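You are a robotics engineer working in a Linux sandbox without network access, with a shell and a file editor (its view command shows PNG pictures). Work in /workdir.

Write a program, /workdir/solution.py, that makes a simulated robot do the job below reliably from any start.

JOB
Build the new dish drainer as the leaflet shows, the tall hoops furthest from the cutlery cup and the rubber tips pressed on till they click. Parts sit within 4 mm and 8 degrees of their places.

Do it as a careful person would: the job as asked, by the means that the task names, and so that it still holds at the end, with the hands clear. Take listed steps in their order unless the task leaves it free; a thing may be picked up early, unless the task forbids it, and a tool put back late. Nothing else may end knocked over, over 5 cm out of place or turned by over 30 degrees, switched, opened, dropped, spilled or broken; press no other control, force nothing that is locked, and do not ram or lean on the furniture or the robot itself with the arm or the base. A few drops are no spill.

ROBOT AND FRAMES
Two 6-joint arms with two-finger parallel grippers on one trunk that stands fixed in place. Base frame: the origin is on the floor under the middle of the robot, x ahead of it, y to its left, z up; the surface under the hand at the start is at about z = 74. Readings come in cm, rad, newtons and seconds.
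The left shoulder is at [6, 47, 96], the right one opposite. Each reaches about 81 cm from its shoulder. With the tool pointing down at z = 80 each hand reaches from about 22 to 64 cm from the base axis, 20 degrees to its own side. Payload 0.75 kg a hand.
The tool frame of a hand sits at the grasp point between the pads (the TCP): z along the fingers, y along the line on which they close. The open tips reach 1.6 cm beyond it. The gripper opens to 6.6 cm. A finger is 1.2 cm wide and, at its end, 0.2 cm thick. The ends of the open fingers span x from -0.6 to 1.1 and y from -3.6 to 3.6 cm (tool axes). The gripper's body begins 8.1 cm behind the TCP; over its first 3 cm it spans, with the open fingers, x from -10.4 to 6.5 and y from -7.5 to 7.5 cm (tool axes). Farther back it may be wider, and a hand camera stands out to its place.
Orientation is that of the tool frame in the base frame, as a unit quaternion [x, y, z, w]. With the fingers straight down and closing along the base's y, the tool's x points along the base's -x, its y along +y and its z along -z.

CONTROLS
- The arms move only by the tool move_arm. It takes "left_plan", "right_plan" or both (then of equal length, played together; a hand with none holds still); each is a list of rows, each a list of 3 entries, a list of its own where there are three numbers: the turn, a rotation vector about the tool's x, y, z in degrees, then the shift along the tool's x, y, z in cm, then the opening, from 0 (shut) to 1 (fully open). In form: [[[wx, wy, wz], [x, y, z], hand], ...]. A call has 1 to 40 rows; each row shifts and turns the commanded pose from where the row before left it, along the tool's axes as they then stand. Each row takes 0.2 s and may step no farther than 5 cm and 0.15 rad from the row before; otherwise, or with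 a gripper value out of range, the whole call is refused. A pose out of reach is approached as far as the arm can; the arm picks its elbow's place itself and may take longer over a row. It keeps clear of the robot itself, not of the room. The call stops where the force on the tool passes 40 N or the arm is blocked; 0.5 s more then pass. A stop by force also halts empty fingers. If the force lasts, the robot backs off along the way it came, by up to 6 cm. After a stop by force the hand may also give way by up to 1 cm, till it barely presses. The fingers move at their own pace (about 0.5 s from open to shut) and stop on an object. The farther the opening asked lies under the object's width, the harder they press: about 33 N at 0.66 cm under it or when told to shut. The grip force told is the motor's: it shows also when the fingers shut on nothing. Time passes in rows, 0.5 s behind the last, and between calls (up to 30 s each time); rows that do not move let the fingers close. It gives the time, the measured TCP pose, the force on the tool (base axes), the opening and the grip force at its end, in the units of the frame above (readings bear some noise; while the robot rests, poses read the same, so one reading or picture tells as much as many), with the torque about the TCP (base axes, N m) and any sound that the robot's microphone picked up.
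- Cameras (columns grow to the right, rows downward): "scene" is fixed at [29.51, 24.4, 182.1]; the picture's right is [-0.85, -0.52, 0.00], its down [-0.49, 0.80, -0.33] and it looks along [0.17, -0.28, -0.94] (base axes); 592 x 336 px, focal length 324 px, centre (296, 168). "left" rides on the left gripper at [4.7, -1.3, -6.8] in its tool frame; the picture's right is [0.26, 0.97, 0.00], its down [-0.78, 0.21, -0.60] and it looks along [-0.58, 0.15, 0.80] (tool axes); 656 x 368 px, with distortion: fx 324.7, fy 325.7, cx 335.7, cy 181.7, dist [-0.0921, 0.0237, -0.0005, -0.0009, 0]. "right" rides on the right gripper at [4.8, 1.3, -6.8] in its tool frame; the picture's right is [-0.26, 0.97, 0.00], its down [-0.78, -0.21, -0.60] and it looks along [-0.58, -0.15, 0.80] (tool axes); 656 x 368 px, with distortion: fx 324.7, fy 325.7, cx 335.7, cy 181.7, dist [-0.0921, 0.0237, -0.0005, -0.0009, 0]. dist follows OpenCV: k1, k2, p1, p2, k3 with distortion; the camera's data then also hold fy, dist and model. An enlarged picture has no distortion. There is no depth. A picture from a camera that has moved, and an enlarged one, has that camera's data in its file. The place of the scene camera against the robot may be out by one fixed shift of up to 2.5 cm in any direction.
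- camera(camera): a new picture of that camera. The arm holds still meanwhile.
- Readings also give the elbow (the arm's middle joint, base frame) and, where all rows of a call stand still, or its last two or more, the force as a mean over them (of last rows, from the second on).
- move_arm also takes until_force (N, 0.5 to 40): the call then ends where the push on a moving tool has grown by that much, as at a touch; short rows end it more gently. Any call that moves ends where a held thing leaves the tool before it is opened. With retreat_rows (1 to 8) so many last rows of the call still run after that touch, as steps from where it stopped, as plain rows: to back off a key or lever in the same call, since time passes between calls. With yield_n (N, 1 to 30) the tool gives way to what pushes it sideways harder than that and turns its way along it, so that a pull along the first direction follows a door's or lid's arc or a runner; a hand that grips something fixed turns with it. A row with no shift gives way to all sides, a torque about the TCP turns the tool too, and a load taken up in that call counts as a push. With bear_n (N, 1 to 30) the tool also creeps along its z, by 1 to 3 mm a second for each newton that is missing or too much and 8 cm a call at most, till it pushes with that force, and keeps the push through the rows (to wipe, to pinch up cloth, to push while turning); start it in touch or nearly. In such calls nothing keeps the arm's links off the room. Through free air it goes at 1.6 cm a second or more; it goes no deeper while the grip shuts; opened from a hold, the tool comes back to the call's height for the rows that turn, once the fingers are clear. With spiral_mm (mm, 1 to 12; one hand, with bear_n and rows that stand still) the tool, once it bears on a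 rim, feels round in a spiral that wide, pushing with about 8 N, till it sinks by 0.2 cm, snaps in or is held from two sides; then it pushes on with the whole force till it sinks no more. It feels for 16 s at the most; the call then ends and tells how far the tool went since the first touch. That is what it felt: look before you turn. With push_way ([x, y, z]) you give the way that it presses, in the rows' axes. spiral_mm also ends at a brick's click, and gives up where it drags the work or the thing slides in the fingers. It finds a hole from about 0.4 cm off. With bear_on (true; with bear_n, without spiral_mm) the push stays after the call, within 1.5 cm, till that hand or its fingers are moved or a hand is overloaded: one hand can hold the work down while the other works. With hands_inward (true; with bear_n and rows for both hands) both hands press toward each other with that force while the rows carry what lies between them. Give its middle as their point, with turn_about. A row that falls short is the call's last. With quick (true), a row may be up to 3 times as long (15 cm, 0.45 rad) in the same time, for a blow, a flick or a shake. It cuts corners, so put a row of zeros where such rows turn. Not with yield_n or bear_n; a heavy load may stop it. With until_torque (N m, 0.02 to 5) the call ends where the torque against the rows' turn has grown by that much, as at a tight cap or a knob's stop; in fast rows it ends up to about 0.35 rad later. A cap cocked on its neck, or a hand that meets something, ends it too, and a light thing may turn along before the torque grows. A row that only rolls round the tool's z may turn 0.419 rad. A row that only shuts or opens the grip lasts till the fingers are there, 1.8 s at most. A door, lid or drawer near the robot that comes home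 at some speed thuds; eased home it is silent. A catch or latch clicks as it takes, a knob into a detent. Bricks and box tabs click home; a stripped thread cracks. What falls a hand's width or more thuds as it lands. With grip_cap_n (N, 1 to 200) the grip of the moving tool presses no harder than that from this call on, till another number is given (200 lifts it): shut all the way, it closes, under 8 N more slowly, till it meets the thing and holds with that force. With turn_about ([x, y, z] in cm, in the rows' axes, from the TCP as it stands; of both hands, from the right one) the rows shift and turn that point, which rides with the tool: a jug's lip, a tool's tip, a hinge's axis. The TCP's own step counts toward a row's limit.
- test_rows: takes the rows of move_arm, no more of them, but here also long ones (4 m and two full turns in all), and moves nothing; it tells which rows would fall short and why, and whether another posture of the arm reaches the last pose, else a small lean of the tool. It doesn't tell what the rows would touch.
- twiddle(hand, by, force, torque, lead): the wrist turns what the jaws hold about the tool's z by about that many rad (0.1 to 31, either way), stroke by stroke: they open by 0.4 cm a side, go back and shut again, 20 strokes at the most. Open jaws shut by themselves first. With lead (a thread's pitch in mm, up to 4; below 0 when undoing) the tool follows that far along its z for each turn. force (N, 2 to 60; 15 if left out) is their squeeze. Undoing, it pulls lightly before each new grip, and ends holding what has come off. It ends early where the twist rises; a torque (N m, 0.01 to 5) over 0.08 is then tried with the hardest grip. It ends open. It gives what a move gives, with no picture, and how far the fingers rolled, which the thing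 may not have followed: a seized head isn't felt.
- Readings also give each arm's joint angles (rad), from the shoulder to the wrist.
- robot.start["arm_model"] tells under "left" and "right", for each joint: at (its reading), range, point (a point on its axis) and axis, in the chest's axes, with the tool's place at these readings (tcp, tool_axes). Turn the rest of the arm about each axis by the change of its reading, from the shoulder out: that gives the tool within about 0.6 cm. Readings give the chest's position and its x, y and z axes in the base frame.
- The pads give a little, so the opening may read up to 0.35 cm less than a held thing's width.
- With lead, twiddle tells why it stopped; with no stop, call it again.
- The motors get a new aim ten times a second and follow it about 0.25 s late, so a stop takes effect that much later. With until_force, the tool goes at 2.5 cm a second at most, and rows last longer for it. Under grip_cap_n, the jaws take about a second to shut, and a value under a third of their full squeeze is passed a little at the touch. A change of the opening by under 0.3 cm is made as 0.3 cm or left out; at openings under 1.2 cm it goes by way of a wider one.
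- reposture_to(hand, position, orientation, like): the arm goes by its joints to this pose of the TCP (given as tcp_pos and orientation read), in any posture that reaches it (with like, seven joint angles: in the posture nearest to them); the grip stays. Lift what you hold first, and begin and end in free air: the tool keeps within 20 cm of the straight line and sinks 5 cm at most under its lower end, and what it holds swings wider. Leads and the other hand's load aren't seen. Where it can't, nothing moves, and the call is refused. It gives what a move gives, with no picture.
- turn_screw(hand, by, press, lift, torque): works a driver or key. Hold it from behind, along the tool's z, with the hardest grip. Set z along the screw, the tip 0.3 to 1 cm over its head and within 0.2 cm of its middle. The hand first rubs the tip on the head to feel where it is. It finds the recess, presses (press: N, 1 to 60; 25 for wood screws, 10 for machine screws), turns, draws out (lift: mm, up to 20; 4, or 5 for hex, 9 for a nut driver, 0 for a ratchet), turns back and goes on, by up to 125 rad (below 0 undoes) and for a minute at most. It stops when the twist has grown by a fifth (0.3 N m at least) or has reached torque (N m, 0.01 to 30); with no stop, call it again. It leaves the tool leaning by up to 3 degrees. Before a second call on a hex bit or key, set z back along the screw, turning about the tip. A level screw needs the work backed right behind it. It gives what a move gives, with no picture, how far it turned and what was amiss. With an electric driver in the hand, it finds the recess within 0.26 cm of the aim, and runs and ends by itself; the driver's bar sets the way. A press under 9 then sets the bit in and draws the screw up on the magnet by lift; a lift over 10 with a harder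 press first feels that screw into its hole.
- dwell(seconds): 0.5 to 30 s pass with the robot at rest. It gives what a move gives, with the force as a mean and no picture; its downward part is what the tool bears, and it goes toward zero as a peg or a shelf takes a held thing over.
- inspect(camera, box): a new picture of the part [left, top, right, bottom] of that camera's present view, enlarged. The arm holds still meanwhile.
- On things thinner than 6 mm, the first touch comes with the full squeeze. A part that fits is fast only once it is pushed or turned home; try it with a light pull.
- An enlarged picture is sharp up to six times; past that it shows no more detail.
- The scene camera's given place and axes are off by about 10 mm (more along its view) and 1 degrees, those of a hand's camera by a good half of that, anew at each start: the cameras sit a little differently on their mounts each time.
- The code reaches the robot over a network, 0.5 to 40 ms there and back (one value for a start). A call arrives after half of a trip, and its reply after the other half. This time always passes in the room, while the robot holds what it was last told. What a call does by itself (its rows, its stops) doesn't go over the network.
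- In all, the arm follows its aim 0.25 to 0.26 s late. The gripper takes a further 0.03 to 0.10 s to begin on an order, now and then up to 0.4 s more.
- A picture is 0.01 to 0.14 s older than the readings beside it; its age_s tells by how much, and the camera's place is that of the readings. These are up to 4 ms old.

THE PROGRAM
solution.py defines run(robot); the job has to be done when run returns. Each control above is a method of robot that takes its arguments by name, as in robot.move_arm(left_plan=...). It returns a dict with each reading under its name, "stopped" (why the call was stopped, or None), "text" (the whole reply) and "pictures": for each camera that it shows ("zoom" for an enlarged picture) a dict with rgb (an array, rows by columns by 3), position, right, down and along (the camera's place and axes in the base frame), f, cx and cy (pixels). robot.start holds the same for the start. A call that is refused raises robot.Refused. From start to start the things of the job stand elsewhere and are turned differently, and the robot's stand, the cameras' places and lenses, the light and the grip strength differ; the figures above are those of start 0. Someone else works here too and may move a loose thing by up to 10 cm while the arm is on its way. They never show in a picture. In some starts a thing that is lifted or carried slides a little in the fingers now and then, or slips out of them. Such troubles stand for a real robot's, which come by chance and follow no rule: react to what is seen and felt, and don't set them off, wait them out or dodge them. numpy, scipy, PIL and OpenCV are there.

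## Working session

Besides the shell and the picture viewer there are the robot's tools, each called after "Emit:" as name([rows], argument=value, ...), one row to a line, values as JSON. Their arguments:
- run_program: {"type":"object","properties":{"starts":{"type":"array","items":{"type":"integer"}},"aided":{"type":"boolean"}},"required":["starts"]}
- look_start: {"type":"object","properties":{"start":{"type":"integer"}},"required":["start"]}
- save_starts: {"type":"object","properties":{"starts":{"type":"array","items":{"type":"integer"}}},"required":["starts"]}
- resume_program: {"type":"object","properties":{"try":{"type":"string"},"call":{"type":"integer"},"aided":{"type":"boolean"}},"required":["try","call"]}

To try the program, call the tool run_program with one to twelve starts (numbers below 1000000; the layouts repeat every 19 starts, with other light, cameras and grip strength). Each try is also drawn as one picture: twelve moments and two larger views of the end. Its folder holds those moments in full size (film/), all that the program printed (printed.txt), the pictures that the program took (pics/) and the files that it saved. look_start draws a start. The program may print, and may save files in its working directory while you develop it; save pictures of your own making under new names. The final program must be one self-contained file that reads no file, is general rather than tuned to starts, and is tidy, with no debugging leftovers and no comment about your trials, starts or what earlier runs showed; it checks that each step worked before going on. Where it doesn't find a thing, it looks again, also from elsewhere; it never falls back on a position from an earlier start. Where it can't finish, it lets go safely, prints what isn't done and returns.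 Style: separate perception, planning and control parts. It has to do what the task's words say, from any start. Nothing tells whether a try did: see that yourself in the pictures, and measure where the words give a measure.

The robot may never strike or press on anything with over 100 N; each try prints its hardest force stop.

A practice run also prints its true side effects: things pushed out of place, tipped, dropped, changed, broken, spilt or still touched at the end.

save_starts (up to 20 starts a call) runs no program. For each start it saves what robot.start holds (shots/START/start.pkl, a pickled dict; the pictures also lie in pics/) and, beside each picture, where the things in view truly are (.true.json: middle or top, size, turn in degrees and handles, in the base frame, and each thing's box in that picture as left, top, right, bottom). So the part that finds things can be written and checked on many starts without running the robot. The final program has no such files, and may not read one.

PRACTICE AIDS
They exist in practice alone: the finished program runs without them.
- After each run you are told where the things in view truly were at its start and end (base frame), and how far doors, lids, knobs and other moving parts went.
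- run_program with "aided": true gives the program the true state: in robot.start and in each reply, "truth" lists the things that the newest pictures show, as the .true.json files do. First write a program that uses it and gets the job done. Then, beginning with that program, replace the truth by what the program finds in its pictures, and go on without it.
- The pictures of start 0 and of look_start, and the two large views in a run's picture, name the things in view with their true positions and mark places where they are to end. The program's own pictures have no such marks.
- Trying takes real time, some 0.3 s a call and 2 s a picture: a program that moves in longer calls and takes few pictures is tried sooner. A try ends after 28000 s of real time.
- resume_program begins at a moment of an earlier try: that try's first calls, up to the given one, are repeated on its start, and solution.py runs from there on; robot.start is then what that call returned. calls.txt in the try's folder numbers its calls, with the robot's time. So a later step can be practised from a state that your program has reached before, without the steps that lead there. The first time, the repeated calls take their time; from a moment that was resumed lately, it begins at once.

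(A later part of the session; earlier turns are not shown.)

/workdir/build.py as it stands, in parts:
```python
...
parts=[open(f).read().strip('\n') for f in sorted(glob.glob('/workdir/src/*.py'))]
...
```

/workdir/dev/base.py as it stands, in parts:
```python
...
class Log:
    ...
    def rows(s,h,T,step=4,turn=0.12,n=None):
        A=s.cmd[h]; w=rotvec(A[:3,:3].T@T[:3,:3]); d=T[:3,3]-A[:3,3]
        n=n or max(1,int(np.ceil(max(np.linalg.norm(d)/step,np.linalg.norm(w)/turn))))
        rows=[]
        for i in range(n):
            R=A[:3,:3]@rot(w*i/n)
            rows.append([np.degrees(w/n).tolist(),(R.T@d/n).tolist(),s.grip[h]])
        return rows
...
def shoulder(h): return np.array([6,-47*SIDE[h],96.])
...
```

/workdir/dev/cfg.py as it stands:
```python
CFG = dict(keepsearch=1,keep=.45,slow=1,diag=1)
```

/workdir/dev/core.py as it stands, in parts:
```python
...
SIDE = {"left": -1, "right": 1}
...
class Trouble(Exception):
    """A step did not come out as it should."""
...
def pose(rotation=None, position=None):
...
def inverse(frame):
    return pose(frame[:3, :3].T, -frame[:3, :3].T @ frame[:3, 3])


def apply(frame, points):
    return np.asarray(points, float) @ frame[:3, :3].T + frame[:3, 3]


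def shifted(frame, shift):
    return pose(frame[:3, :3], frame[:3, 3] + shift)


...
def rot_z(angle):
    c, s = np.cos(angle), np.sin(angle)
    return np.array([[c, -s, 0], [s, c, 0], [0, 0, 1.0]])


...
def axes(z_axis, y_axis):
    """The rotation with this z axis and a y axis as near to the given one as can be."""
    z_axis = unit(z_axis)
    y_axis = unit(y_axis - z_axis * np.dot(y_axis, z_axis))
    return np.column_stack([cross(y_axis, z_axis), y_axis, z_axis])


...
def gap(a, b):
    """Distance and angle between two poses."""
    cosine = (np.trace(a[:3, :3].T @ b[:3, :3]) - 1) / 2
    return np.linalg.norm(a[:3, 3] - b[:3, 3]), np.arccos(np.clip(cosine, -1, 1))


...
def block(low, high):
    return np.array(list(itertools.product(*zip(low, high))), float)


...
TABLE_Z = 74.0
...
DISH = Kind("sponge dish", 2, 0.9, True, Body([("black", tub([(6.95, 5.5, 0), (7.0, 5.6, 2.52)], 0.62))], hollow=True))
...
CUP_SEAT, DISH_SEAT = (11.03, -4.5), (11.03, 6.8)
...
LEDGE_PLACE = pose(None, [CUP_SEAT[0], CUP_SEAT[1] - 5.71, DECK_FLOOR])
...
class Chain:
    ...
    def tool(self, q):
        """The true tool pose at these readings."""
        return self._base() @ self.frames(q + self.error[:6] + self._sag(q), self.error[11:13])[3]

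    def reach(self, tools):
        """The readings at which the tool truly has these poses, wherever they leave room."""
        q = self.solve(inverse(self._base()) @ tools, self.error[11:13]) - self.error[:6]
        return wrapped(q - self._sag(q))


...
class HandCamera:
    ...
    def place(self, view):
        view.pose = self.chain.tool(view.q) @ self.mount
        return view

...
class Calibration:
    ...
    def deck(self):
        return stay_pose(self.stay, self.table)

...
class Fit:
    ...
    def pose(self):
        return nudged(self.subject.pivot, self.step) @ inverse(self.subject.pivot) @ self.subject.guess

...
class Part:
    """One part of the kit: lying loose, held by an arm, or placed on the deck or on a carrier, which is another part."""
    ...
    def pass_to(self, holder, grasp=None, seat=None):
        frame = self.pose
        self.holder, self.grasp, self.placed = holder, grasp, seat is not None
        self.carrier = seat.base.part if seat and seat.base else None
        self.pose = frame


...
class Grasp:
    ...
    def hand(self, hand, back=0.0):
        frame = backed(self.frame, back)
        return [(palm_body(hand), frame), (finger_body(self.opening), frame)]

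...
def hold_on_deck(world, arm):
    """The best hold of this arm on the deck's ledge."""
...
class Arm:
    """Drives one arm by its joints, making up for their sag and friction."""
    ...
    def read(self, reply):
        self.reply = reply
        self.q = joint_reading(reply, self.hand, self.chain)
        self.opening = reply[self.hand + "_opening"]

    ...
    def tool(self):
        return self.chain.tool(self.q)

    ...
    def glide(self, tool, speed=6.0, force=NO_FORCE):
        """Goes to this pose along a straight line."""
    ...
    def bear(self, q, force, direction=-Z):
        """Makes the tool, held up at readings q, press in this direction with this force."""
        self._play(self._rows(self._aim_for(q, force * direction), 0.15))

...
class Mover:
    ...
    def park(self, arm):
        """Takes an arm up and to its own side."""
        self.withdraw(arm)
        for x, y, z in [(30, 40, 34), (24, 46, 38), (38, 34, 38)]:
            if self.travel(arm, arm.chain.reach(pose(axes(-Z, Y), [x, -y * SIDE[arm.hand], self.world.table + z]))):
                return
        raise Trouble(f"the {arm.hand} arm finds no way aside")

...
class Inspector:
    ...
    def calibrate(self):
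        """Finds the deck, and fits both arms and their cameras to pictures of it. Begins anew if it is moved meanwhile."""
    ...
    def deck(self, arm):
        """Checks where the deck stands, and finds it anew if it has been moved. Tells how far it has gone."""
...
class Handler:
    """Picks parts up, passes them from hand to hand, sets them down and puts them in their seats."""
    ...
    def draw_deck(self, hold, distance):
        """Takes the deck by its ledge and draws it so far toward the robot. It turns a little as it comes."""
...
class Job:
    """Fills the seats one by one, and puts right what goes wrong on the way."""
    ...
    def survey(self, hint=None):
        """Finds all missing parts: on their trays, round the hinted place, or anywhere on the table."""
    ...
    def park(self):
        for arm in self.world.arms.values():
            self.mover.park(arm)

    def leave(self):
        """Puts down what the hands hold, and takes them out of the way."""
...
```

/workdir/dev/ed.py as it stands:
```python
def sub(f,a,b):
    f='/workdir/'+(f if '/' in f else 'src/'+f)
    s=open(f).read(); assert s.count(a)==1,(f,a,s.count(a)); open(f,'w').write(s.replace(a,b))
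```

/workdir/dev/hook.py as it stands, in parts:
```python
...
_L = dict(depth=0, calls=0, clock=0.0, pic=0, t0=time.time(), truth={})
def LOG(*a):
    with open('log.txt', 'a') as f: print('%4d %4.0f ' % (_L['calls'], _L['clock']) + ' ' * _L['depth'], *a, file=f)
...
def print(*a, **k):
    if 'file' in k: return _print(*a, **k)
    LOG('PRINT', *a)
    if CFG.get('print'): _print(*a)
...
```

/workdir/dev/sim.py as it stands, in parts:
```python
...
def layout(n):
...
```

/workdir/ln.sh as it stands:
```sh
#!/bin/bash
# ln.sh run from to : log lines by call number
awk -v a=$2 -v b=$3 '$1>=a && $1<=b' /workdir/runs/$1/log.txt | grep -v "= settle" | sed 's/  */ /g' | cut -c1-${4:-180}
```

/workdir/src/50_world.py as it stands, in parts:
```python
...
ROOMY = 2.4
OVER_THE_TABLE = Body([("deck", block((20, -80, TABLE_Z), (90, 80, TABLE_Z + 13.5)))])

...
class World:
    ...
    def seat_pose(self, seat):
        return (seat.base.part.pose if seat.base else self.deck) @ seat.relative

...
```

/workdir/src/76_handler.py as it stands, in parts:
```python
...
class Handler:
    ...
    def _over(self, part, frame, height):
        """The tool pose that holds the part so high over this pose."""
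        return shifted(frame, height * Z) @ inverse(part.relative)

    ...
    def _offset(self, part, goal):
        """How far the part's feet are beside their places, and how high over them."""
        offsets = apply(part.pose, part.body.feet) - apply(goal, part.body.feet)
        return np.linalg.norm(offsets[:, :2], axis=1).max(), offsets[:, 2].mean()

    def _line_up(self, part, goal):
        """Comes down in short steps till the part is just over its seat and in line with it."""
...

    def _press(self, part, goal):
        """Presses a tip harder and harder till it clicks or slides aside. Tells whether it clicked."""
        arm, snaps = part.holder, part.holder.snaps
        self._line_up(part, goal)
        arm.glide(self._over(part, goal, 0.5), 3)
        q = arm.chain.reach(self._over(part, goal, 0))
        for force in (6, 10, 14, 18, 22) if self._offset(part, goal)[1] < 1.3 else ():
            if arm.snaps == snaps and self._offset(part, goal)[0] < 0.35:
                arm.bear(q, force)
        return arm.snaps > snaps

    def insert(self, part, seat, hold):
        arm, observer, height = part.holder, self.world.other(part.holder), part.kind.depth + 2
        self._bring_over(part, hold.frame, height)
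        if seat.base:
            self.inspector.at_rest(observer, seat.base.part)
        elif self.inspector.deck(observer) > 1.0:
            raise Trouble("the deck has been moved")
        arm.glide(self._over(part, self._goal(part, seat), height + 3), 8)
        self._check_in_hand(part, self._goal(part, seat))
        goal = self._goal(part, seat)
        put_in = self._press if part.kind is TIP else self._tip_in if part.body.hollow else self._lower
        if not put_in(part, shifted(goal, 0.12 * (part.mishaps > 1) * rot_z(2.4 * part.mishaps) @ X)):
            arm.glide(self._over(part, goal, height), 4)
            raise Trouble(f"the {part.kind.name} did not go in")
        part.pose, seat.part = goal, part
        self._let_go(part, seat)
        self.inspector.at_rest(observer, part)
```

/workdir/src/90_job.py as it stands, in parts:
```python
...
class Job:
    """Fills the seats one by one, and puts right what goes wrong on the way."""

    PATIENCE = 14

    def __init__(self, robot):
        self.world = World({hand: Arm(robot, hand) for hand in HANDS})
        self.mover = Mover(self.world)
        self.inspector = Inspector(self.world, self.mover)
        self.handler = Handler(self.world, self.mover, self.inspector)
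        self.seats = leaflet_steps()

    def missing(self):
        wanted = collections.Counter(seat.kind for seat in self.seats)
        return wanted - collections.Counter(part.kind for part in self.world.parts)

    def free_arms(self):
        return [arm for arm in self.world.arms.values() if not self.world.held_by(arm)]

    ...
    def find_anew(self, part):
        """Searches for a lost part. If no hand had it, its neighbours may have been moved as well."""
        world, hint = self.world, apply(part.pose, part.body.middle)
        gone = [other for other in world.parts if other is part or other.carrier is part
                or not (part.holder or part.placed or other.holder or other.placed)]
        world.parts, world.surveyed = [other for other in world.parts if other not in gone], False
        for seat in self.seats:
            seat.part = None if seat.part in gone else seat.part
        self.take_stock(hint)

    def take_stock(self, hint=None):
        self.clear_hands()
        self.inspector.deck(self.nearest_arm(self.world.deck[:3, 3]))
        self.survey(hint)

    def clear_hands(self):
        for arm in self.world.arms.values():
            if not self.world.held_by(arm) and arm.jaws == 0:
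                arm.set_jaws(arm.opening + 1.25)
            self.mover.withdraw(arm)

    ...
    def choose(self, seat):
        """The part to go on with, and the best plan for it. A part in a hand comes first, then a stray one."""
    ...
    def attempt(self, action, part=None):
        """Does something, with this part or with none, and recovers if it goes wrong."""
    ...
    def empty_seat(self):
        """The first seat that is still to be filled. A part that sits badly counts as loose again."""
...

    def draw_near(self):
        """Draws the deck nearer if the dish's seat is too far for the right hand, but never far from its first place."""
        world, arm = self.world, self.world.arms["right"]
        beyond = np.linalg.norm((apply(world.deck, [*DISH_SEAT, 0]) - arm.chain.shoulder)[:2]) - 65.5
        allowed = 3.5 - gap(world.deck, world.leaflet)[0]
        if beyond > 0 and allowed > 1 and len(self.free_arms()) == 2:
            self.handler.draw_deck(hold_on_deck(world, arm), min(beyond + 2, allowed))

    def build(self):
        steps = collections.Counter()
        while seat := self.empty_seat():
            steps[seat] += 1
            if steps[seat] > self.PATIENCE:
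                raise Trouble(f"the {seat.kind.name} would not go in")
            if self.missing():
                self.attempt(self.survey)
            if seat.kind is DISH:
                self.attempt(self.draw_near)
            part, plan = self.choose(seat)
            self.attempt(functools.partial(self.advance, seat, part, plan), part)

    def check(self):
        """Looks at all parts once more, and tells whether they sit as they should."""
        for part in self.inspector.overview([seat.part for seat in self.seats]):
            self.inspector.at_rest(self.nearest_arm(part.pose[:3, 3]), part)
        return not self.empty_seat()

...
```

```bash
cd /workdir/dev; cat dbg2.py; cat sim.py; cat ../build.py; cat ../mk.sh; nproc
```

```text
from sim import *
import re
for n in map(int,sys.argv[1:]):
    o=play(n,False)
    print(n,' '.join(''.join(c[0] for c in re.findall('pass|rest|FAIL',t))+(re.findall(r'\[([\d.]+)\]',t) or ['-'])[0] for t in o),'| dish',o[16][o[16].find(' in '):],flush=True)
"""offline planning check on the true layouts"""
import sys,pickle,json,glob,time; sys.path.insert(0,'/workdir/dev')
from core import *
np.set_printoptions(precision=2,suppress=True,linewidth=200)
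class Fake:
    def __init__(s,n): s.start=pickle.load(open(f'/workdir/shots/{n}/start.pkl','rb'))
def layout(n):
    t={}
    for f in glob.glob(f'/workdir/shots/{n}/pics/*.true.json'):
        d=json.load(open(f)); d=d if isinstance(d,list) else d['things']
        for o in d: t[(o['name'],tuple(o['centre']))]=o
    t=list(t.values()); job=Job(Fake(n)); w=job.world; w.surveyed=True
    P=lambda o,z,dy=0: pose(rot_z(np.radians(o['yaw']+dy)),[*o['centre'][:2],z])
    w.deck=w.leaflet=P([o for o in t if 'deck' in o['name']][0],74)
    hs=[o for o in t if 'handle' in o['name']]
    for h in hs:
        F=P(h,74.4,90)
        for k,kind in enumerate([HANDLE,LOW_HOOP,TALL_HOOP,LOW_HOOP,TALL_HOOP]): w.parts.append(Part(w,kind,F@pose(None,[0,4.3*k,0])))
    F=P([o for o in t if 'cup' in o['name']][0],74.4,90)
    for kind,x,y,a in [(CUP,0,0,0),(DISH,-3.1,-12,0),(DIVIDER,5.5,-12,90)]+[(POST,12.3,2-5.5*k,0) for k in range(3)]+[(TIP,-11.6,2-5.5*k,0) for k in range(3)]:
        w.parts.append(Part(w,kind,F@pose(rot_z(np.radians(a)),[x,y,0])))
    for a in w.arms.values(): a.q=a.chain.reach(pose(axes(-Z,Y),[30,-40*SIDE[a.hand],108]))
    return job
def desc(h):
    g=h.grasp.frame; T=h.frame@g
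    return '%s(%.1f,%.1f p%d l%d c%.1f)'%(h.arm.hand[0],*apply(g,[.15,0,.6])[[0,2]],np.degrees(np.arccos(np.clip(-g[2,2],-1,1))),np.degrees(np.arcsin(abs(g[2,1]))),h.cost)
def play(n,verbose=True):
    job=layout(n); w=job.world; out=[]
    for seat in job.seats:
        t=time.time(); txt=''
        for k in range(6):
            try: part,plan=job.choose(seat)
            except Trouble: txt+=' FAIL'; part=[p for p in w.parts if p.kind is seat.kind and not p.placed][0]; plan=None
            if plan is None or (part.holder and plan.way=='insert'):
                if plan: txt+=' in '+desc(plan.second)
                part.pass_to(None,seat=seat); part.pose=w.seat_pose(seat); seat.part=part; break
            if not part.holder:
                txt+=' [%.1f] pick '%plan.cost+desc(plan.first); h=plan.first; part.pose=h.frame
            elif plan.way=='rest':
                txt+=' rest'; part.pass_to(None); part.pose=plan.second.frame; continue
            else: h=plan.second; txt+=' pass'; part.pose=h.frame
            part.pass_to(None); h.arm.q=h.arm.chain.exact(h.frame@h.grasp.frame,h.arm.chain.reach(h.frame@h.grasp.frame)); part.pass_to(h.arm,h.grasp)
        out.append(txt)
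        if verbose or 'FAIL' in txt: print(n,seat.kind.name,txt,'%.1fs'%(time.time()-t),flush=True)
    return out
if __name__=='__main__':
    for n in map(int,sys.argv[1:]): play(n)
import glob, sys
parts=[open(f).read().strip('\n') for f in sorted(glob.glob('/workdir/src/*.py'))]
src='\n\n\n'.join(parts)+'\n'
open('/workdir/dev/core.py','w').write(src)
if len(sys.argv)>1:
    src+='\n\n'+'\n'.join(open(f).read() for f in sys.argv[1:])
open('/workdir/solution.py','w').write(src)
#!/bin/bash
# usage: ./mk.sh "dict(stop=3)" [extra files]
cd /workdir; echo "CFG = ${1:-{\}}" > dev/cfg.py; shift; python3 build.py dev/cfg.py dev/hook.py "$@"; python3 -m py_compile solution.py
2
```

```bash
cd /workdir; python3 - <<'E'
import sys; sys.path.insert(0,'dev')
from ed import sub
sub('50_world.py','block((20, -80, TABLE_Z), (90, 80, TABLE_Z + 13.5))','block((20, -80, 0), (90, 80, TABLE_Z + 13.5))')
sub('90_job.py','''        world.parts, world.surveyed = [other for other in world.parts if other not in gone], False
        for seat in self.seats:
            seat.part = None if seat.part in gone else seat.part
        self.take_stock(hint)
''','''        world.parts = [other for other in world.parts if other not in gone]
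        for seat in self.seats:
            seat.part = None if seat.part in gone else seat.part
        try:
            self.clear_hands()
        finally:
            world.surveyed = False
        self.take_stock(hint)
''')
sub('90_job.py','''    def draw_near(self):
        """Draws the deck nearer if the dish's seat is too far for the right hand, but never far from its first place."""
        world, arm = self.world, self.world.arms["right"]
        beyond = np.linalg.norm((apply(world.deck, [*DISH_SEAT, 0]) - arm.chain.shoulder)[:2]) - 65.5
''','''    def draw_near(self, seat):
        """Draws the deck nearer if this seat is far for the right hand, but never far from its first place."""
        world, arm = self.world, self.world.arms["right"]
        beyond = np.linalg.norm(world.seat_pose(seat)[:2, 3] - arm.chain.shoulder[:2]) - 65.5
''')
sub('90_job.py','''            if seat.kind is DISH:
                self.attempt(self.draw_near)
            part, plan = self.choose(seat)
''','''            if seat.kind is DISH or not self.choose(seat)[1].way:
                self.attempt(functools.partial(self.draw_near, seat))
            part, plan = self.choose(seat)
''')
s=open('src/76_handler.py').read()
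a=s.index('    def _press'); b=s.index('    def insert')
new='''    def _press(self, part, goal):
        """Presses a tip harder and harder, bringing it back in line as it drifts, till it clicks. Tells whether it did."""
        arm, snaps, aim = part.holder, part.holder.snaps, goal
        self._line_up(part, goal)
        arm.glide(self._over(part, goal, 0.5), 3)
        for force in (6, 10, 14, 18, 22) if self._offset(part, goal)[1] < 1.3 else ():
            aside = self._offset(part, goal)[0]
            if arm.snaps > snaps or aside > 0.6:
                break
            aim = shifted(aim, (aside > 0.3) * (goal - part.pose)[:3, 3] * (0.5, 0.5, 0))
            arm.bear(arm.chain.reach(self._over(part, aim, 0)), force)
        if arm.snaps == snaps:
            # The tip may yet click as the hand eases off. It then takes the post along, which has to go down again.
            arm.glide(self._over(part, goal, 0.9), 2)
            if arm.snaps > snaps:
                arm.glide(self._over(part, goal, 0.1), 2)
        return arm.snaps > snaps

'''
open('src/76_handler.py','w').write(s[:a]+new+s[b:])
E
grep -n "choose" src/*.py; for r in 67:740:760 70:940:1002; do IFS=: read a b c <<<$r; ./ln.sh 036_start$a $b $c 170 | grep -v "park\|choose"; done
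```

```text
src/90_job.py:101:    def choose(self, seat):
src/90_job.py:169:            if seat.kind is DISH or not self.choose(seat)[1].way:
src/90_job.py:171:            part, plan = self.choose(seat)
 747 1453 = _line_up tip[50.14 6.03 87.87 h-122 l0.5] -> 0.09 
 749 1455 bear 6 off [0.08 0.09 0.37] F [1.0, -1.8, 11.4] turn 0.6
 750 1456 bear 10 off [-0.02 0.19 0.31] F [-1.2, -2.8, 16.2] turn 0.6
 751 1457 bear 14 off [-0.17 0.29 0.3 ] F [5.0, 4.5, 19.8] turn 0.6
 752 1458 bear 18 off [-0.31 0.31 0.16] F [1.1, 1.7, 22.7] turn 0.6
 752 1458 = _press tip[49.84 6.27 86.46 h-122 l0.4] -> False 
 753 1462 X insert the tip did not go in 
 753 1462 PRINT Looking again, as the tip did not go in.
 753 1462 > recover tip[50.18 5.98 89.47 h-122 l0.2] False
 754 1464 SEATED post [ 0.06 0.03 -0.06] lean 0.1 
 754 1464 > insert tip[50.23 5.98 89.57 h-122 l0.2] seat tip r(-0.7,-0.3,1.2 p51 l0 c0.2)
 759 1478 = measure left -> fit q1.78 n140 v2 d0.058 step [ 0.1 0.1 -0. ] [ 0.01 -0.02 0.04] 061_measure
 759 1478 = at_rest post[50.16 5.94 75.34 h-107 l0.3] -> 
 955 1727 = _line_up tip[56.93 -2.25 87.75 h-134 l0.4] -> 0.06 
 956 1728 = _press tip[57.09 -1.95 87.72 h-134 l1.3] -> False 
 957 1730 X insert the tip did not go in 
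 957 1730 PRINT Looking again, as the tip did not go in.
 957 1730 > recover tip[56.89 -2.13 89.59 h-134 l0.5] False
 959 1733 SEATED post [ 0.01 -0.07 -0.09] lean 0.3 
 959 1733 > insert tip[56.88 -2.11 90.82 h-134 l0.6] seat tip r(-0.3,-0.2,1.1 p41 l0 c0.2)
 964 1745 = measure left -> fit q1.76 n150 v2 d0.043 step [-0. -0. -0.] [-0.09 0. 0.04] 075_measure
 964 1745 = at_rest post[57.03 -2.14 75.29 h-134 l0.2] -> 
 976 1776 = measure left -> fit q0.41 n111 v5 d0.103 step [-0. 0.2 -0. ] [-0.01 0. 0.03] 076_measure
 976 1776 = in_hand tip[56.82 -2.05 92.39 h-135 l9.8] -> 
 997 1805 = _line_up tip[57.00 -2.17 87.78 h-134 l0.1] -> 0.05 
 998 1806 = _press tip[57.25 -1.95 87.67 h-134 l1.2] -> False 
 999 1808 X insert the tip did not go in 
 999 1808 PRINT Looking again, as the tip did not go in.
 999 1808 > recover tip[57.02 -2.23 89.50 h-134 l0.4] False
1000 1809 SEATED post [ 0.08 -0.01 -0.04] lean 0.2 
1000 1809 > insert tip[57.01 -2.21 89.58 h-134 l0.4] seat tip r(-0.1,-0.1,1.3 p51 l1 c0.1)
```

```bash
cd /workdir; python3 - <<'E'
import sys; sys.path.insert(0,'dev')
from ed import sub
s=open('src/90_job.py').read()
a=s.index('    def draw_near'); b=s.index('    def check')
new='''    def overreach(self, seat):
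        """How far to draw the deck in, if this seat is far for the right hand. It always stays near its first place."""
        world = self.world
        beyond = np.linalg.norm(world.seat_pose(seat)[:2, 3] - world.arms["right"].chain.shoulder[:2]) - 65.5
        allowed = 3.5 - gap(world.deck, world.leaflet)[0]
        return min(beyond + 2, allowed) if beyond > 0 and allowed > 1 and len(self.free_arms()) == 2 else 0

    def draw_near(self, distance):
        self.handler.draw_deck(hold_on_deck(self.world, self.world.arms["right"]), distance)

    def build(self):
        steps = collections.Counter()
        while seat := self.empty_seat():
            steps[seat] += 1
            if steps[seat] > self.PATIENCE:
                raise Trouble(f"the {seat.kind.name} would not go in")
            if self.missing():
                self.attempt(self.survey)
            part, plan = self.choose(seat)
            if (seat.kind is DISH or not plan.way) and steps[seat] % 4 and (distance := self.overreach(seat)):
                self.attempt(functools.partial(self.draw_near, distance))
            else:
                self.attempt(functools.partial(self.advance, seat, part, plan), part)

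'''
open('src/90_job.py','w').write(s[:a]+new+s[b:])
sub('90_job.py','PATIENCE = 14','PATIENCE = 20')
E
python3 build.py; cat > dev/rob.py <<'E'
"""offline plans with random arm errors and the drawing policy"""
from sim import *
def play2(n,seed):
    job=layout(n); w=job.world; r=np.random.default_rng(seed); out=[]
    for a in w.arms.values():
        a.chain.error[:6]=r.normal(size=6)*np.radians([1.2,.3,.3,3,1.8,3]); a.chain.error[6:9]=r.normal(size=3)*.25
        a.q=a.chain.reach(pose(axes(-Z,Y),[30,-40*SIDE[a.hand],108]))
    S=pose(None,[*r.normal(size=2)*.6,0]); w.deck=w.leaflet=S@w.deck
    for p in w.parts: p.pose=S@p.pose
    home={a:a.q for a in w.arms.values()}
    for seat in job.seats:
        txt=''
        for k in range(9):
            part,plan=job.choose(seat)
            if (seat.kind is DISH or not plan.way) and (d:=job.overreach(seat)):
                try: hold_on_deck(w,w.arms['right'])
                except Trouble: txt+='!'
                d-=.3; w.deck=shifted(w.deck@LEDGE_PLACE,-d*w.deck[:3,1])@pose(rot_z(-.03*d))@inverse(LEDGE_PLACE); txt+='D'; continue
            if not plan.way or (part.holder and plan.way=='insert'):
                txt+='' if plan.way else 'FAIL'
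                part.pass_to(None,seat=seat); part.pose=w.seat_pose(seat); seat.part=part; break
            if not part.holder: txt+='%.0f'%plan.cost; h=plan.first; part.pose=h.frame
            elif plan.way=='rest':
                txt+='r'; part.pass_to(None); part.pose=plan.second.frame; continue
            else: h=plan.second; txt+='p'; part.pose=h.frame
            part.pass_to(None); h.arm.q=h.arm.chain.reach(h.frame@h.grasp.frame); part.pass_to(h.arm,h.grasp)
        else: txt+='LOOP'; break
        for a in home: a.q=home[a]
        out.append(txt)
    return out
for a in sys.argv[2:]:
    for seed in eval(sys.argv[1]):
        t=time.time(); o=play2(int(a),seed*100+int(a)); print(a,seed,*o,'%.0fs'%(time.time()-t),flush=True)
E
cd dev; export OMP_NUM_THREADS=1 OPENBLAS_NUM_THREADS=1; (timeout 570 python3 rob.py "range(5)" 15 7 14 > /tmp/a.txt 2>&1 &) ; timeout 570 python3 rob.py "range(5)" 1 9 11 > /tmp/b.txt 2>&1; sleep 3; cat /tmp/a.txt /tmp/b.txt
```

```text
15 0 0 2p 0 1 1 1 3 1 2 3 D1 5p 0 5r2 4r1 1 3 -0 0 15s
15 1 0 2p 0 1 1 1 2 1 2 2 D1 5p 0 5r2 4r1 1 3 -0 0 13s
15 2 0 2p 0 1 1 1 2 1 1 2 2 4p 1 5r2 4r1 1 D2 -0 0 9s
15 3 0 2p 0 1 1 1 3 1 2 3 2 5p 1 5r2 4r1 1 D3 -0 0 10s
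15 4 0 2p 0 1 1 1 3 1 2 2 D2 5p 0 5r2 4r1 1 3 0 0 13s
7 0 0 2p 0 0 0 0 2 1 1 1 1 4p 0 2 4r1 1 D2 -0 0 8s
7 1 0 2p 0 0 0 1 2 1 1 1 4p 4p 1 4r1 4r1 1 D2 0 0 11s
7 2 0 2p 0 0 0 1 2 1 1 1 4p 4p 1 4r1 4r1 1 D2 -0 0 11s
7 3 0 2p 0 0 0 1 2 1 1 1 4p 4p 1 2 4r1 1 D3 0 0 11s
7 4 0 2p 0 0 0 0 2 1 1 1 3p 4p 1 2 4r1 1 D2 -0 0 10s
14 0 0 3p 0 1 1 1 3p 2 3p 3p 0 4p 0 1 4r1 1 2 -0 0 11s
14 1 0 2p 0 1 1 1 3p 3p 3p 3p 1 4p 0 1 4r1 1 3 -0 0 12s
14 2 0 2p 0 1 1 1 3p 2 3p 3p 1 4p 0 1 4r1 1 3 -0 0 13s
14 3 0 2p 0 1 1 1 3p 3p 3p 3p 1 4p 0 1 4r1 1 3 -0 0 14s
1 0 0 2p 0 1 1 1 3 1 2 3 2 4p 1 5r2 4r1 1 D3 -0 0 12s
1 1 0 2p 0 1 1 1 3 1 2 3 4p 4p 1 5r2 4r1 1 D3 -0 0 16s
1 2 0 2p 0 1 1 1 3 1 2 3 1 4p 1 5r2 4r1 1 D2 -0 0 11s
1 3 0 2p 0 1 1 1 3 1 2 3p 5p 4p 1 5r2 4r1 1 DD3 -0 0 16s
1 4 0 2p 0 1 1 1 3 2 2 3p 5p 4p 1 5r2 4r1 1 D3 -0 0 16s
9 0 0 3p 0 2 2 3p 3p 3p 3p 3p 0 1 0 0 1 0 2 -0 0 9s
9 1 0 3p 0 2 2 3p 3p 3p 3p 3p 0 1 0 1 1 0 2 -0 0 9s
9 2 1 3p 0 2 2 3p 3p 3p 3p 3p 0 1 0 1 1 1 2 -0 0 10s
9 3 1 3p 0 2 2 3p 3p 3p 3p 3p 0 1 0 1 1 1 2 -0 0 10s
9 4 1 3p 1 2 3p 3p 3p 3p 3p 3p 0 1 0 0 1 0 2 -0 0 11s
11 0 0 2p 0 0 1 1 2 1 1 2 1 4p 0 1 4r1 1 3 -0 0 7s
11 1 0 2p 0 0 1 1 2 1 2 2 1 4p 0 1 4r1 1 2 -0 0 8s
11 2 0 3p 0 1 1 1 2 1 2 2 2 4p 0 4r1 4r1 1 D2 -0 0 10s
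11 3 0 2p 0 0 1 1 2 1 1 2 1 4p 0 4r1 4r1 1 3 -0 0 9s
11 4 0 3p 0 0 1 1 2 1 2 2 2 4p 0 4r1 4r1 1 D2 -0 0 10s
```

```bash
cd /workdir/dev; export OMP_NUM_THREADS=1 OPENBLAS_NUM_THREADS=1; (timeout 560 python3 rob.py "range(5,25)" 15 1 > /tmp/a.txt 2>&1 &) ; timeout 560 python3 rob.py "range(5,8)" 0 2 3 4 5 6 8 10 12 13 14 16 17 18 7 9 > /tmp/b.txt 2>&1; sleep 15; cat /tmp/a.txt /tmp/b.txt | wc -l;  cat /tmp/a.txt /tmp/b.txt | grep "FAIL\|LOOP\|!\|pp\|Error"
```

```text
74
```

```bash
cd /workdir; ./ln.sh 036_start68 960 1040 170 | grep -v "park\|slow"; ./ln.sh 036_start69 800 815 170 | grep -v "park\|slow";  ./ln.sh 036_start69 915 990 170 | grep -v "park\|slow"; grep -h "find cup\|find sponge" runs/036_start6[89]/log.txt | cut -c1-150
```

```text
 961 1845 bear 6 off [0.15 0.1 0.48] F [-0.8, -0.1, 11.1] turn 0.8
 962 1846 !! move_arm None heard: snap 
 962 1846 bear 10 off [0.05 0.04 0.07] F [7.8, 7.7, 16.5] turn 0.4
 962 1846 = _press tip[60.79 -3.20 86.54 h-148 l0.7] -> True 
 969 1862 = measure left -> fit q1.14 n111 v2 d0.048 step [-0.6 0.3 0. ] [-0. 0.03 0.05] 081_measure
 969 1862 = at_rest tip[60.75 -3.27 86.52 h-148 l0.9] -> 
 969 1862 SEATED post [ 0.03 -0.01 0. ] lean 0.4 
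 969 1862 SEATED tip [0.04 0.01 0.05] lean 0.7 
 969 1862 ==== seat 16 sponge dish real 1066
 969 1862 = choose seat sponge dish -> sponge dish[44.78 -37.57 74.35 h0 l0.2] plan 2.8 r(3.3,0.2,2.5 p14 l0 c0.0) insert r(3.3,0.2,2.5 p14 l0 c1.6) 
 969 1862 > pick sponge dish[44.78 -37.57 74.35 h0 l0.2] r(3.3,0.2,2.5 p14 l0 c0.0)
 973 1869 = glance sponge dish[44.78 -37.57 74.35 h-180 l0.2] -> False fit q0.05 n55 v1 d0.236 step [-0.1 -0. 0.3] [-0.01 0.11 0. ] 082_glance
 981 1881 = measure right -> fit q0.04 n194 v2 d0.183 step [-0. 0. 0.2] [-0. -0. 0.] 083_measure
 981 1881 X at_rest the sponge dish is not where it was 
 981 1881 X pick the sponge dish is not where it was 
 981 1881 PRINT Looking again, as the sponge dish is not where it was.
 981 1881 > recover sponge dish[44.78 -37.57 74.35 h-180 l0.2] True
 981 1881 > find_anew sponge dish[44.78 -37.57 74.35 h-180 l0.2]
 985 1889 = measure left 0.80 1 -> fit q0.70 n132 v2 d0.057 step [ 0. 0. -0.] [ 0.01 0.01 -0. ] 084_measure
 985 1889 = deck left -> 0.03 
 985 1889 > survey 
 997 1914 find cup 1 of 1 [48.29 -25.56 74.38 h179 l0.3] 
 997 1914 find sponge dish 1 of 1 [38.46 -33.62 74.34 h-2 l0.5] 
 997 1914 find divider 1 of 1 [53.65 -37.58 74.45 h90 l0.1] 
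 997 1914 = choose seat sponge dish -> sponge dish[38.46 -33.62 74.34 h-2 l0.5] plan 2.8 r(3.3,0.2,2.5 p14 l0 c0.0) insert r(3.3,0.2,2.5 p14 l0 c1.6) 
 997 1914 > pick sponge dish[38.46 -33.62 74.34 h-2 l0.5] r(3.3,0.2,2.5 p14 l0 c0.0)
1001 1921 = glance sponge dish[38.47 -33.61 74.37 h178 l0.6] -> True fit q1.00 n51 v1 d0.081 step [-0.3 -0.1 -0.5] [-0.01 -0.01 -0.01] 085_glance
1009 1929 gripped right 0.18
1010 1931 = choose seat sponge dish -> sponge dish[38.44 -33.51 76.89 h179 l0.7] plan 2.6 r(3.3,0.1,2.5 p15 l0 c0.0) insert r(3.3,0.1,2.5 p15 l0 c1.5) 
1010 1931 > insert sponge dish[38.44 -33.51 76.89 h179 l0.7] seat sponge dish r(3.3,0.1,2.5 p15 l0 c1.5)
1014 1942 = measure left 0.80 1 -> fit q0.67 n135 v2 d0.052 step [ 0. -0. 0.1] [ 0.01 -0. 0. ] 086_measure
1014 1942 = deck left -> 0.04 
1021 1958 = measure left -> fit q0.72 n203 v3 d0.053 step [1.3 0.4 0.3] [ 0.11 -0.05 -0.08] 087_measure
1021 1958 = in_hand sponge dish[59.52 -10.27 81.45 h-178 l1.4] -> 
1022 1966 CORNER [-0.09 0.09]
1032 1978 = _line_up sponge dish[59.86 -10.61 77.29 h-177 l7.4] -> 0.08 
1039 1990 = _tip_in sponge dish[59.46 -10.24 75.47 h-178 l0.2] -> True 
 809 1527 = measure left -> fit q0.72 n46 v5 d0.108 step [-0. -1.3 -0. ] [ 0.01 -0.01 0.01] 069_measure
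 809 1527 = in_hand tip[55.59 -7.50 92.97 h-135 l15.0] -> 
 810 1532 X _line_up the right arm cannot go straight there 
 810 1532 X _press the right arm cannot go straight there 
 810 1532 X insert the right arm cannot go straight there 
 810 1532 PRINT Looking again, as the right arm cannot go straight there.
 810 1532 > recover tip[55.59 -7.50 92.97 h-135 l15.0] False
 811 1534 SEATED post [-0. 0.01 -0.01] lean 0.2 
 811 1534 = choose seat tip -> tip[55.70 -7.42 93.77 h-135 l15.8] plan 5.5 r(-0.1,-0.0,1.1 p5 l0 c0.0) rest r(-0.1,-0.0,1.1 p5 l0 c1.9) 
 811 1534 > set_down tip[55.70 -7.42 93.77 h-135 l15.8] r(-0.1,-0.0,1.1 p5 l0 c1.9)
 922 1742 = measure left -> fit q0.92 n105 v2 d0.060 step [ 0.2 -0. -0. ] [-0.03 0.09 -0.02] 079_measure
 922 1742 = at_rest sponge dish[53.95 -14.36 75.37 h-0 l0.2] -> 
 922 1742 SEATED sponge dish [-0.03 0.09 -0.02] lean 0.2 turn -0.0
 922 1742 ==== seat 17 cup real 992
 922 1742 = choose seat cup -> cup[47.31 -30.10 74.41 h176 l0.5] plan 0.1 r(1.6,0.0,7.0 p0 l0 c0.0) insert r(1.6,0.0,7.0 p0 l0 c0.0) 
 922 1742 > pick cup[47.31 -30.10 74.41 h176 l0.5] r(1.6,0.0,7.0 p0 l0 c0.0)
 926 1749 = glance cup[47.31 -30.10 74.41 h-4 l0.5] -> False fit q0.00 n56 v1 d0.324 step [-0. 0. -0.] [-0. 0.01 0. ] 080_glance
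 934 1764 = measure right -> fit q0.23 n312 v2 d0.143 step [ 0.1 -0.2 0. ] [-0.11 0.01 0.02] 081_measure
 934 1764 X at_rest the cup is not where it was 
 934 1764 X pick the cup is not where it was 
 934 1764 PRINT Looking again, as the cup is not where it was.
 934 1764 > recover cup[47.31 -30.10 74.41 h-4 l0.5] True
 934 1764 > find_anew cup[47.31 -30.10 74.41 h-4 l0.5]
 940 1771 = measure right 0.80 1 -> fit q0.65 n98 v2 d0.056 step [-0. -0. -0.] [0.01 0. 0. ] 082_measure
 940 1771 = deck right -> 0.13 
 940 1771 > survey 
 952 1804 find cup 1 of 1 [44.68 -31.66 74.41 h177 l0.3] 
 952 1804 find divider 1 of 1 [51.93 -42.49 74.35 h-93 l0.6] 
 952 1804 = choose seat cup -> cup[44.68 -31.66 74.41 h177 l0.3] plan 0.1 r(1.6,0.0,7.0 p0 l0 c0.0) insert r(1.6,0.0,7.0 p0 l0 c0.0) 
 952 1804 > pick cup[44.68 -31.66 74.41 h177 l0.3] r(1.6,0.0,7.0 p0 l0 c0.0)
 955 1813 = glance cup[44.66 -31.67 74.41 h-3 l0.1] -> True fit q1.00 n56 v1 d0.142 step [-0.2 0.2 -0.1] [-0.01 -0.03 -0. ] 083_glance
 960 1820 gripped right 5.5
 961 1822 = choose seat cup -> cup[44.66 -31.76 76.94 h-3 l0.2] plan 0.1 r(1.6,0.0,7.1 p0 l0 c0.0) insert r(1.6,0.0,7.1 p0 l0 c0.0) 
 961 1822 > insert cup[44.66 -31.76 76.94 h-3 l0.2] seat cup r(1.6,0.0,7.1 p0 l0 c0.0)
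 966 1834 = measure left 0.80 1 -> fit q0.70 n119 v2 d0.047 step [ 0. -0. 0.1] [-0.07 -0.06 0. ] 084_measure
 966 1834 = deck left -> 0.12 
 971 1841 = measure left -> fit q0.86 n258 v2 d0.067 step [-0.5 -0.2 -0.1] [0.1 0.01 0.16] 085_measure
 971 1841 = in_hand cup[42.97 -14.55 81.48 h180 l0.5] -> 
 971 1841 CORNER [-0.06 0.06]
 976 1846 = _line_up cup[42.90 -14.65 77.44 h180 l4.9] -> 0.06 
 983 1855 = _tip_in cup[42.52 -14.45 75.24 h179 l0.2] -> True 
 106  230   find cup 1 of 1 [48.35 -25.55 74.42 h180 l0.5] 
 106  230   find sponge dish 1 of 1 [44.78 -37.57 74.35 h0 l0.2] 
 997 1914     find cup 1 of 1 [48.29 -25.56 74.38 h179 l0.3] 
 997 1914     find sponge dish 1 of 1 [38.46 -33.62 74.34 h-2 l0.5] 
 106  238   find cup 1 of 1 [47.31 -30.10 74.41 h176 l0.5] 
 106  238   find sponge dish 1 of 1 [42.88 -41.81 74.27 h176 l0.4] 
 952 1804     find cup 1 of 1 [44.68 -31.66 74.41 h177 l0.3] 
```

```bash
cd /workdir
cat > dev/s_drop.py <<'E'
_N = int(os.getcwd().split('start')[-1]); _R = np.random.default_rng(_N + CFG.get('seed', 0))
_pl = Arm._play
def _pl2(s, rows):
    d = _L.get('drop')
    if d and d[0] is s and s.gripped:
        if d[1] < len(rows):
            k = d[1]; _L['drop'] = None
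            if k: _pl(s, rows[:k])
            LOG('DROP at', s.tool[:3, 3].round(1))
            z = [0, 0, 0]; wide = min((s.gripped + 1.0) / 6.6, 1)
            s.robot.move_arm(**{s.hand + '_plan': [[z, z, wide]] * 4})
            s.robot.move_arm(**{s.hand + '_plan': [[z, z, 0.0]] * 2})
            return _pl(s, rows[k:k + 1] if False else rows[k:])
        d[1] -= len(rows)
    _pl(s, rows)
Arm._play = _pl2
_gr = Handler._grip
def _gr2(s, arm, part, grasp):
    _gr(s, arm, part, grasp)
    if not part.holder and _L.get('seat') in _L['todo']:
        _L['todo'].remove(_L['seat']); _L['drop'] = [arm, int(_R.integers(4, 26))]
Handler._grip = _gr2
def _script(job):
    w = job.world; job.park(); job.inspector.calibrate(); job.survey()
    real, _L['todo'] = CFG['cases'][_N]; _L['todo'] = list(_L['todo'])
    job.seats = job.seats[:max(real) + 1]
    for k, seat in enumerate(job.seats):
        if k not in real:
            p = Part(w, seat.kind, w.seat_pose(seat)); w.parts.append(p); p.pass_to(None, seat=seat); seat.part = p
    extra = collections.Counter(p.kind for p in w.parts) 
    Job.missing = lambda s: extra - collections.Counter(p.kind for p in w.parts)
    try: job.build(); print('built')
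    except Trouble as e: print('gave up', e)
    job.leave()
CFG['script'] = _script
E
./mk.sh "dict(keepsearch=1,keep=.45,cases={76:([0,1,2],[0,1,2]),78:([2,3,6,7],[2,3,6,7]),79:([10,11,12],[10,11,12]),80:([10,12,13,15],[13,15]),81:([16,17,18],[16,17,18]),82:([16,17,18],[16,17,18]),84:([0,2,6,10],[0,2,6,10]),86:([10,11,13,14],[11,13,14])})" dev/s_drop.py; python3 -c "
import os; os.makedirs('/tmp/x_start76',exist_ok=True); os.chdir('/tmp/x_start76'); import sys; sys.path.insert(0,'/workdir'); import solution"; cat src/46_search.py
```

```text
# ======================================================================================
# Perception: finding parts
# ======================================================================================
def spread_out(places, scores, count, cell=2.0, most=20):
    """Indices of the best scores, with no more than most of them from one cell of space."""
    order = np.argsort(-scores)
    cells = np.floor(places[order] / cell) @ [1, 1e3, 1e6]
    grouped = np.argsort(cells, kind="stable")
    ranks = np.arange(len(cells)) - np.searchsorted(cells[grouped], cells[grouped])
    return order[np.sort(grouped[ranks < most])[:count]]


class Search:
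    """Finds parts in a box by how surely their materials fill its cells in several views at once."""

    CELL = 0.35
    CONTRAST = {"black": 1.0, "beech": 0.5, "teal": 0.7}

    def __init__(self, views, low, high, table):
        self.views, self.low, self.table = views, np.asarray(low, float), table
        self.random = np.random.default_rng(0)
        cells = np.stack(np.meshgrid(*map(np.arange, low, high, [self.CELL] * 3), indexing="ij"), axis=-1)
        self.pixels = [view.project(cells).astype(np.float32) for view in views]
        self.scales = [view.focal[0] / np.linalg.norm(cells.mean(axis=(0, 1, 2)) - view.pose[:3, 3]) for view in views]

    def _filling(self, material, width):
        """From 0 to 1 for each cell: how surely it lies in a thing of this material that is no wider than width."""
        sums = 0
        for view, pixels, scale in zip(self.views, self.pixels, self.scales):
            hidden = (view.cover[..., 1] >= 0) & (view.cover[..., 1] != MATERIALS.index("deck"))
            free = 1 - cv2.dilate(hidden.astype(np.uint8), np.ones((5, 5))).astype(np.float32)
            free[[0, -1]] = free[:, [0, -1]] = 0
            tone = cv2.GaussianBlur(view.tone(material), (0, 0), 0.8)
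            rise = cv2.morphologyEx(tone, cv2.MORPH_TOPHAT, np.ones((int(width * scale) | 1,) * 2))
            sums = sums + sample(np.dstack([np.clip(rise / self.CONTRAST[material] * 1.5 - 0.5, 0, 1) * free, free]), pixels)
        return sums[..., 0] / (sums[..., 1] + 0.7)

    def _scores(self, fillings, body, turns, places):
        total = 0
        for material, points in body.core.items():
            cells = ((points @ turns.swapaxes(1, 2) + (places - self.low)[:, None]) / self.CELL + 1.5).astype(int)
            filling = fillings[material]
            total = total + filling.take(np.ravel_multi_index(cells.T, filling.shape, mode="clip")).sum(axis=0)
        return total / sum(map(len, body.core.values()))

    def _proposals(self, body, upright):
        """Poses at which the body is well filled, the best first."""
        width = 3.0 * np.sort(body.high - body.low)[0] + 1.5 if len(body.pieces) > 1 else 1.8 * np.median(body.high - body.low)
        fillings = {material: np.pad(self._filling(material, width), 1) for material in body.core}
        material, points = max(body.core.items(), key=lambda item: len(item[1]))
        seeds = (np.argwhere(fillings[material] > 0.4) - 1) * self.CELL + self.low
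        if not len(seeds):
            return []
        random, count = self.random, 60000
        turns = Rotation.from_rotvec(np.outer(random.uniform(-np.pi, np.pi, count), Z))
        if not upright:
            rests = Rotation.from_rotvec(np.array([0 * X, X, -X, Y, -Y, 2 * X]) * np.pi / 2)[random.integers(6, size=count)]
            turns = turns * Rotation.from_rotvec(random.normal(size=(count, 3)) * random.uniform(0, 0.8, (count, 1)) ** 2) * rests
        turns = turns.as_matrix()
        places = random.choice(seeds, count) - np.einsum("nij,nj->ni", turns, random.choice(points, count))
        free = np.array([0, 0, 1, 1, 1, 0] if upright else [1] * 6)
        if upright:
            places[:, 2] = self.table + TRAY_FLOOR
        scores = self._scores(fillings, body, turns, places)
        best = spread_out(places + turns @ body.middle, scores, 600)
        turns, places, scores = turns[best], places[best], scores[best]
        for size in np.geomspace(0.6, 0.1, 60):
            steps = random.normal(size=(len(best), 6)) * free * np.repeat([0.2, 1], 3) * size
            new_turns = Rotation.from_rotvec(steps[:, :3]).as_matrix() @ turns
            new_places = places + steps[:, 3:] + (turns - new_turns) @ body.middle
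            new_scores = self._scores(fillings, body, new_turns, new_places)
            better = new_scores > scores
            turns[better], places[better], scores[better] = new_turns[better], new_places[better], new_scores[better]
        middles, chosen = places + turns @ body.middle, []
        for k in np.argsort(-scores):
            near = np.linalg.norm(middles[chosen] - middles[k], axis=1) < 1.5
            if scores[k] > 0.3 and not np.any(near & (turns[chosen, :, 2] @ turns[k, :, 2] > 0.8)):
                chosen.append(k)
        return [pose(turns[k], places[k]) for k in chosen]

    def stand(self, points, around, things):
        """The level pose near around at which these points are best filled with black, apart from known things."""
        for view in self.views:
            covered(view, things)
        reach, best = round(12 / self.CELL), (-np.inf, around)
        filling = np.pad(self._filling("black", 3.0), [(2 * reach, 2 * reach)] * 2 + [(0, 0)])
        for turn in np.radians(np.arange(-30, 31)):
            frame = around @ pose(rot_z(turn))
            cells = ((apply(frame, points) - self.low) / self.CELL + 0.5).astype(int) + [reach, reach, 0]
            scores = sum(filling[x:x + 2 * reach + 1, y:y + 2 * reach + 1, z] for x, y, z in cells)
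            if scores.max() > best[0]:
                cell = np.unravel_index(scores.argmax(), scores.shape)
                best = (scores.max(), shifted(frame, np.r_[np.subtract(cell, reach) * self.CELL, 0]))
        return best[1]

    def _fit(self, kind, guess, upright):
        """The fit of a part near this guess. One that is partly right is taken as the next guess."""
        body, best = kind.body, None
        for _ in range(4):
            if upright:
                subject = Subject(body, guess, guess, (0.03, 0.03, 0.1, 0.4, 0.4, 0.1), guess[2, 3] + holder_height(kind))
            else:
                subject = Subject(body, guess, guess @ pose(None, body.middle), (min(1 / body.size, 0.3),) * 3 + (0.4,) * 3, 0)
            fit = Fit(self.views, subject)
            if best and fit.quality < best.quality + 0.02:
                break
            best, guess = fit, fit.pose
            if not 0.2 < fit.quality < 0.8:
                break
        return best

    def find(self, kind, most, things, upright):
        """The poses of up to so many parts of this kind, apart from these known (body, pose) pairs."""
        for view in self.views:
            covered(view, things)
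        body, found = kind.body, []
        guesses = self._proposals(body, True)[:2 * most + 6] + ([] if upright else self._proposals(body, False)[:2 * most + 20])
        fits = [self._fit(kind, guess, upright) for guess in guesses]
        for fit in sorted(fits, key=lambda fit: -fit.quality - 0.05 * body.hollow * fit.pose[2, 2]):
            core = apply(fit.pose, np.vstack(list(body.core.values())))
            free = all(other.clearance(frame, core, 1.0) > 0 for other, frame in things + [(body, f) for f in found])
            if fit.quality > 0.53 and fit.doubt < 0.4 and free:
                found.append(fit.pose)
        return found[:most]
```

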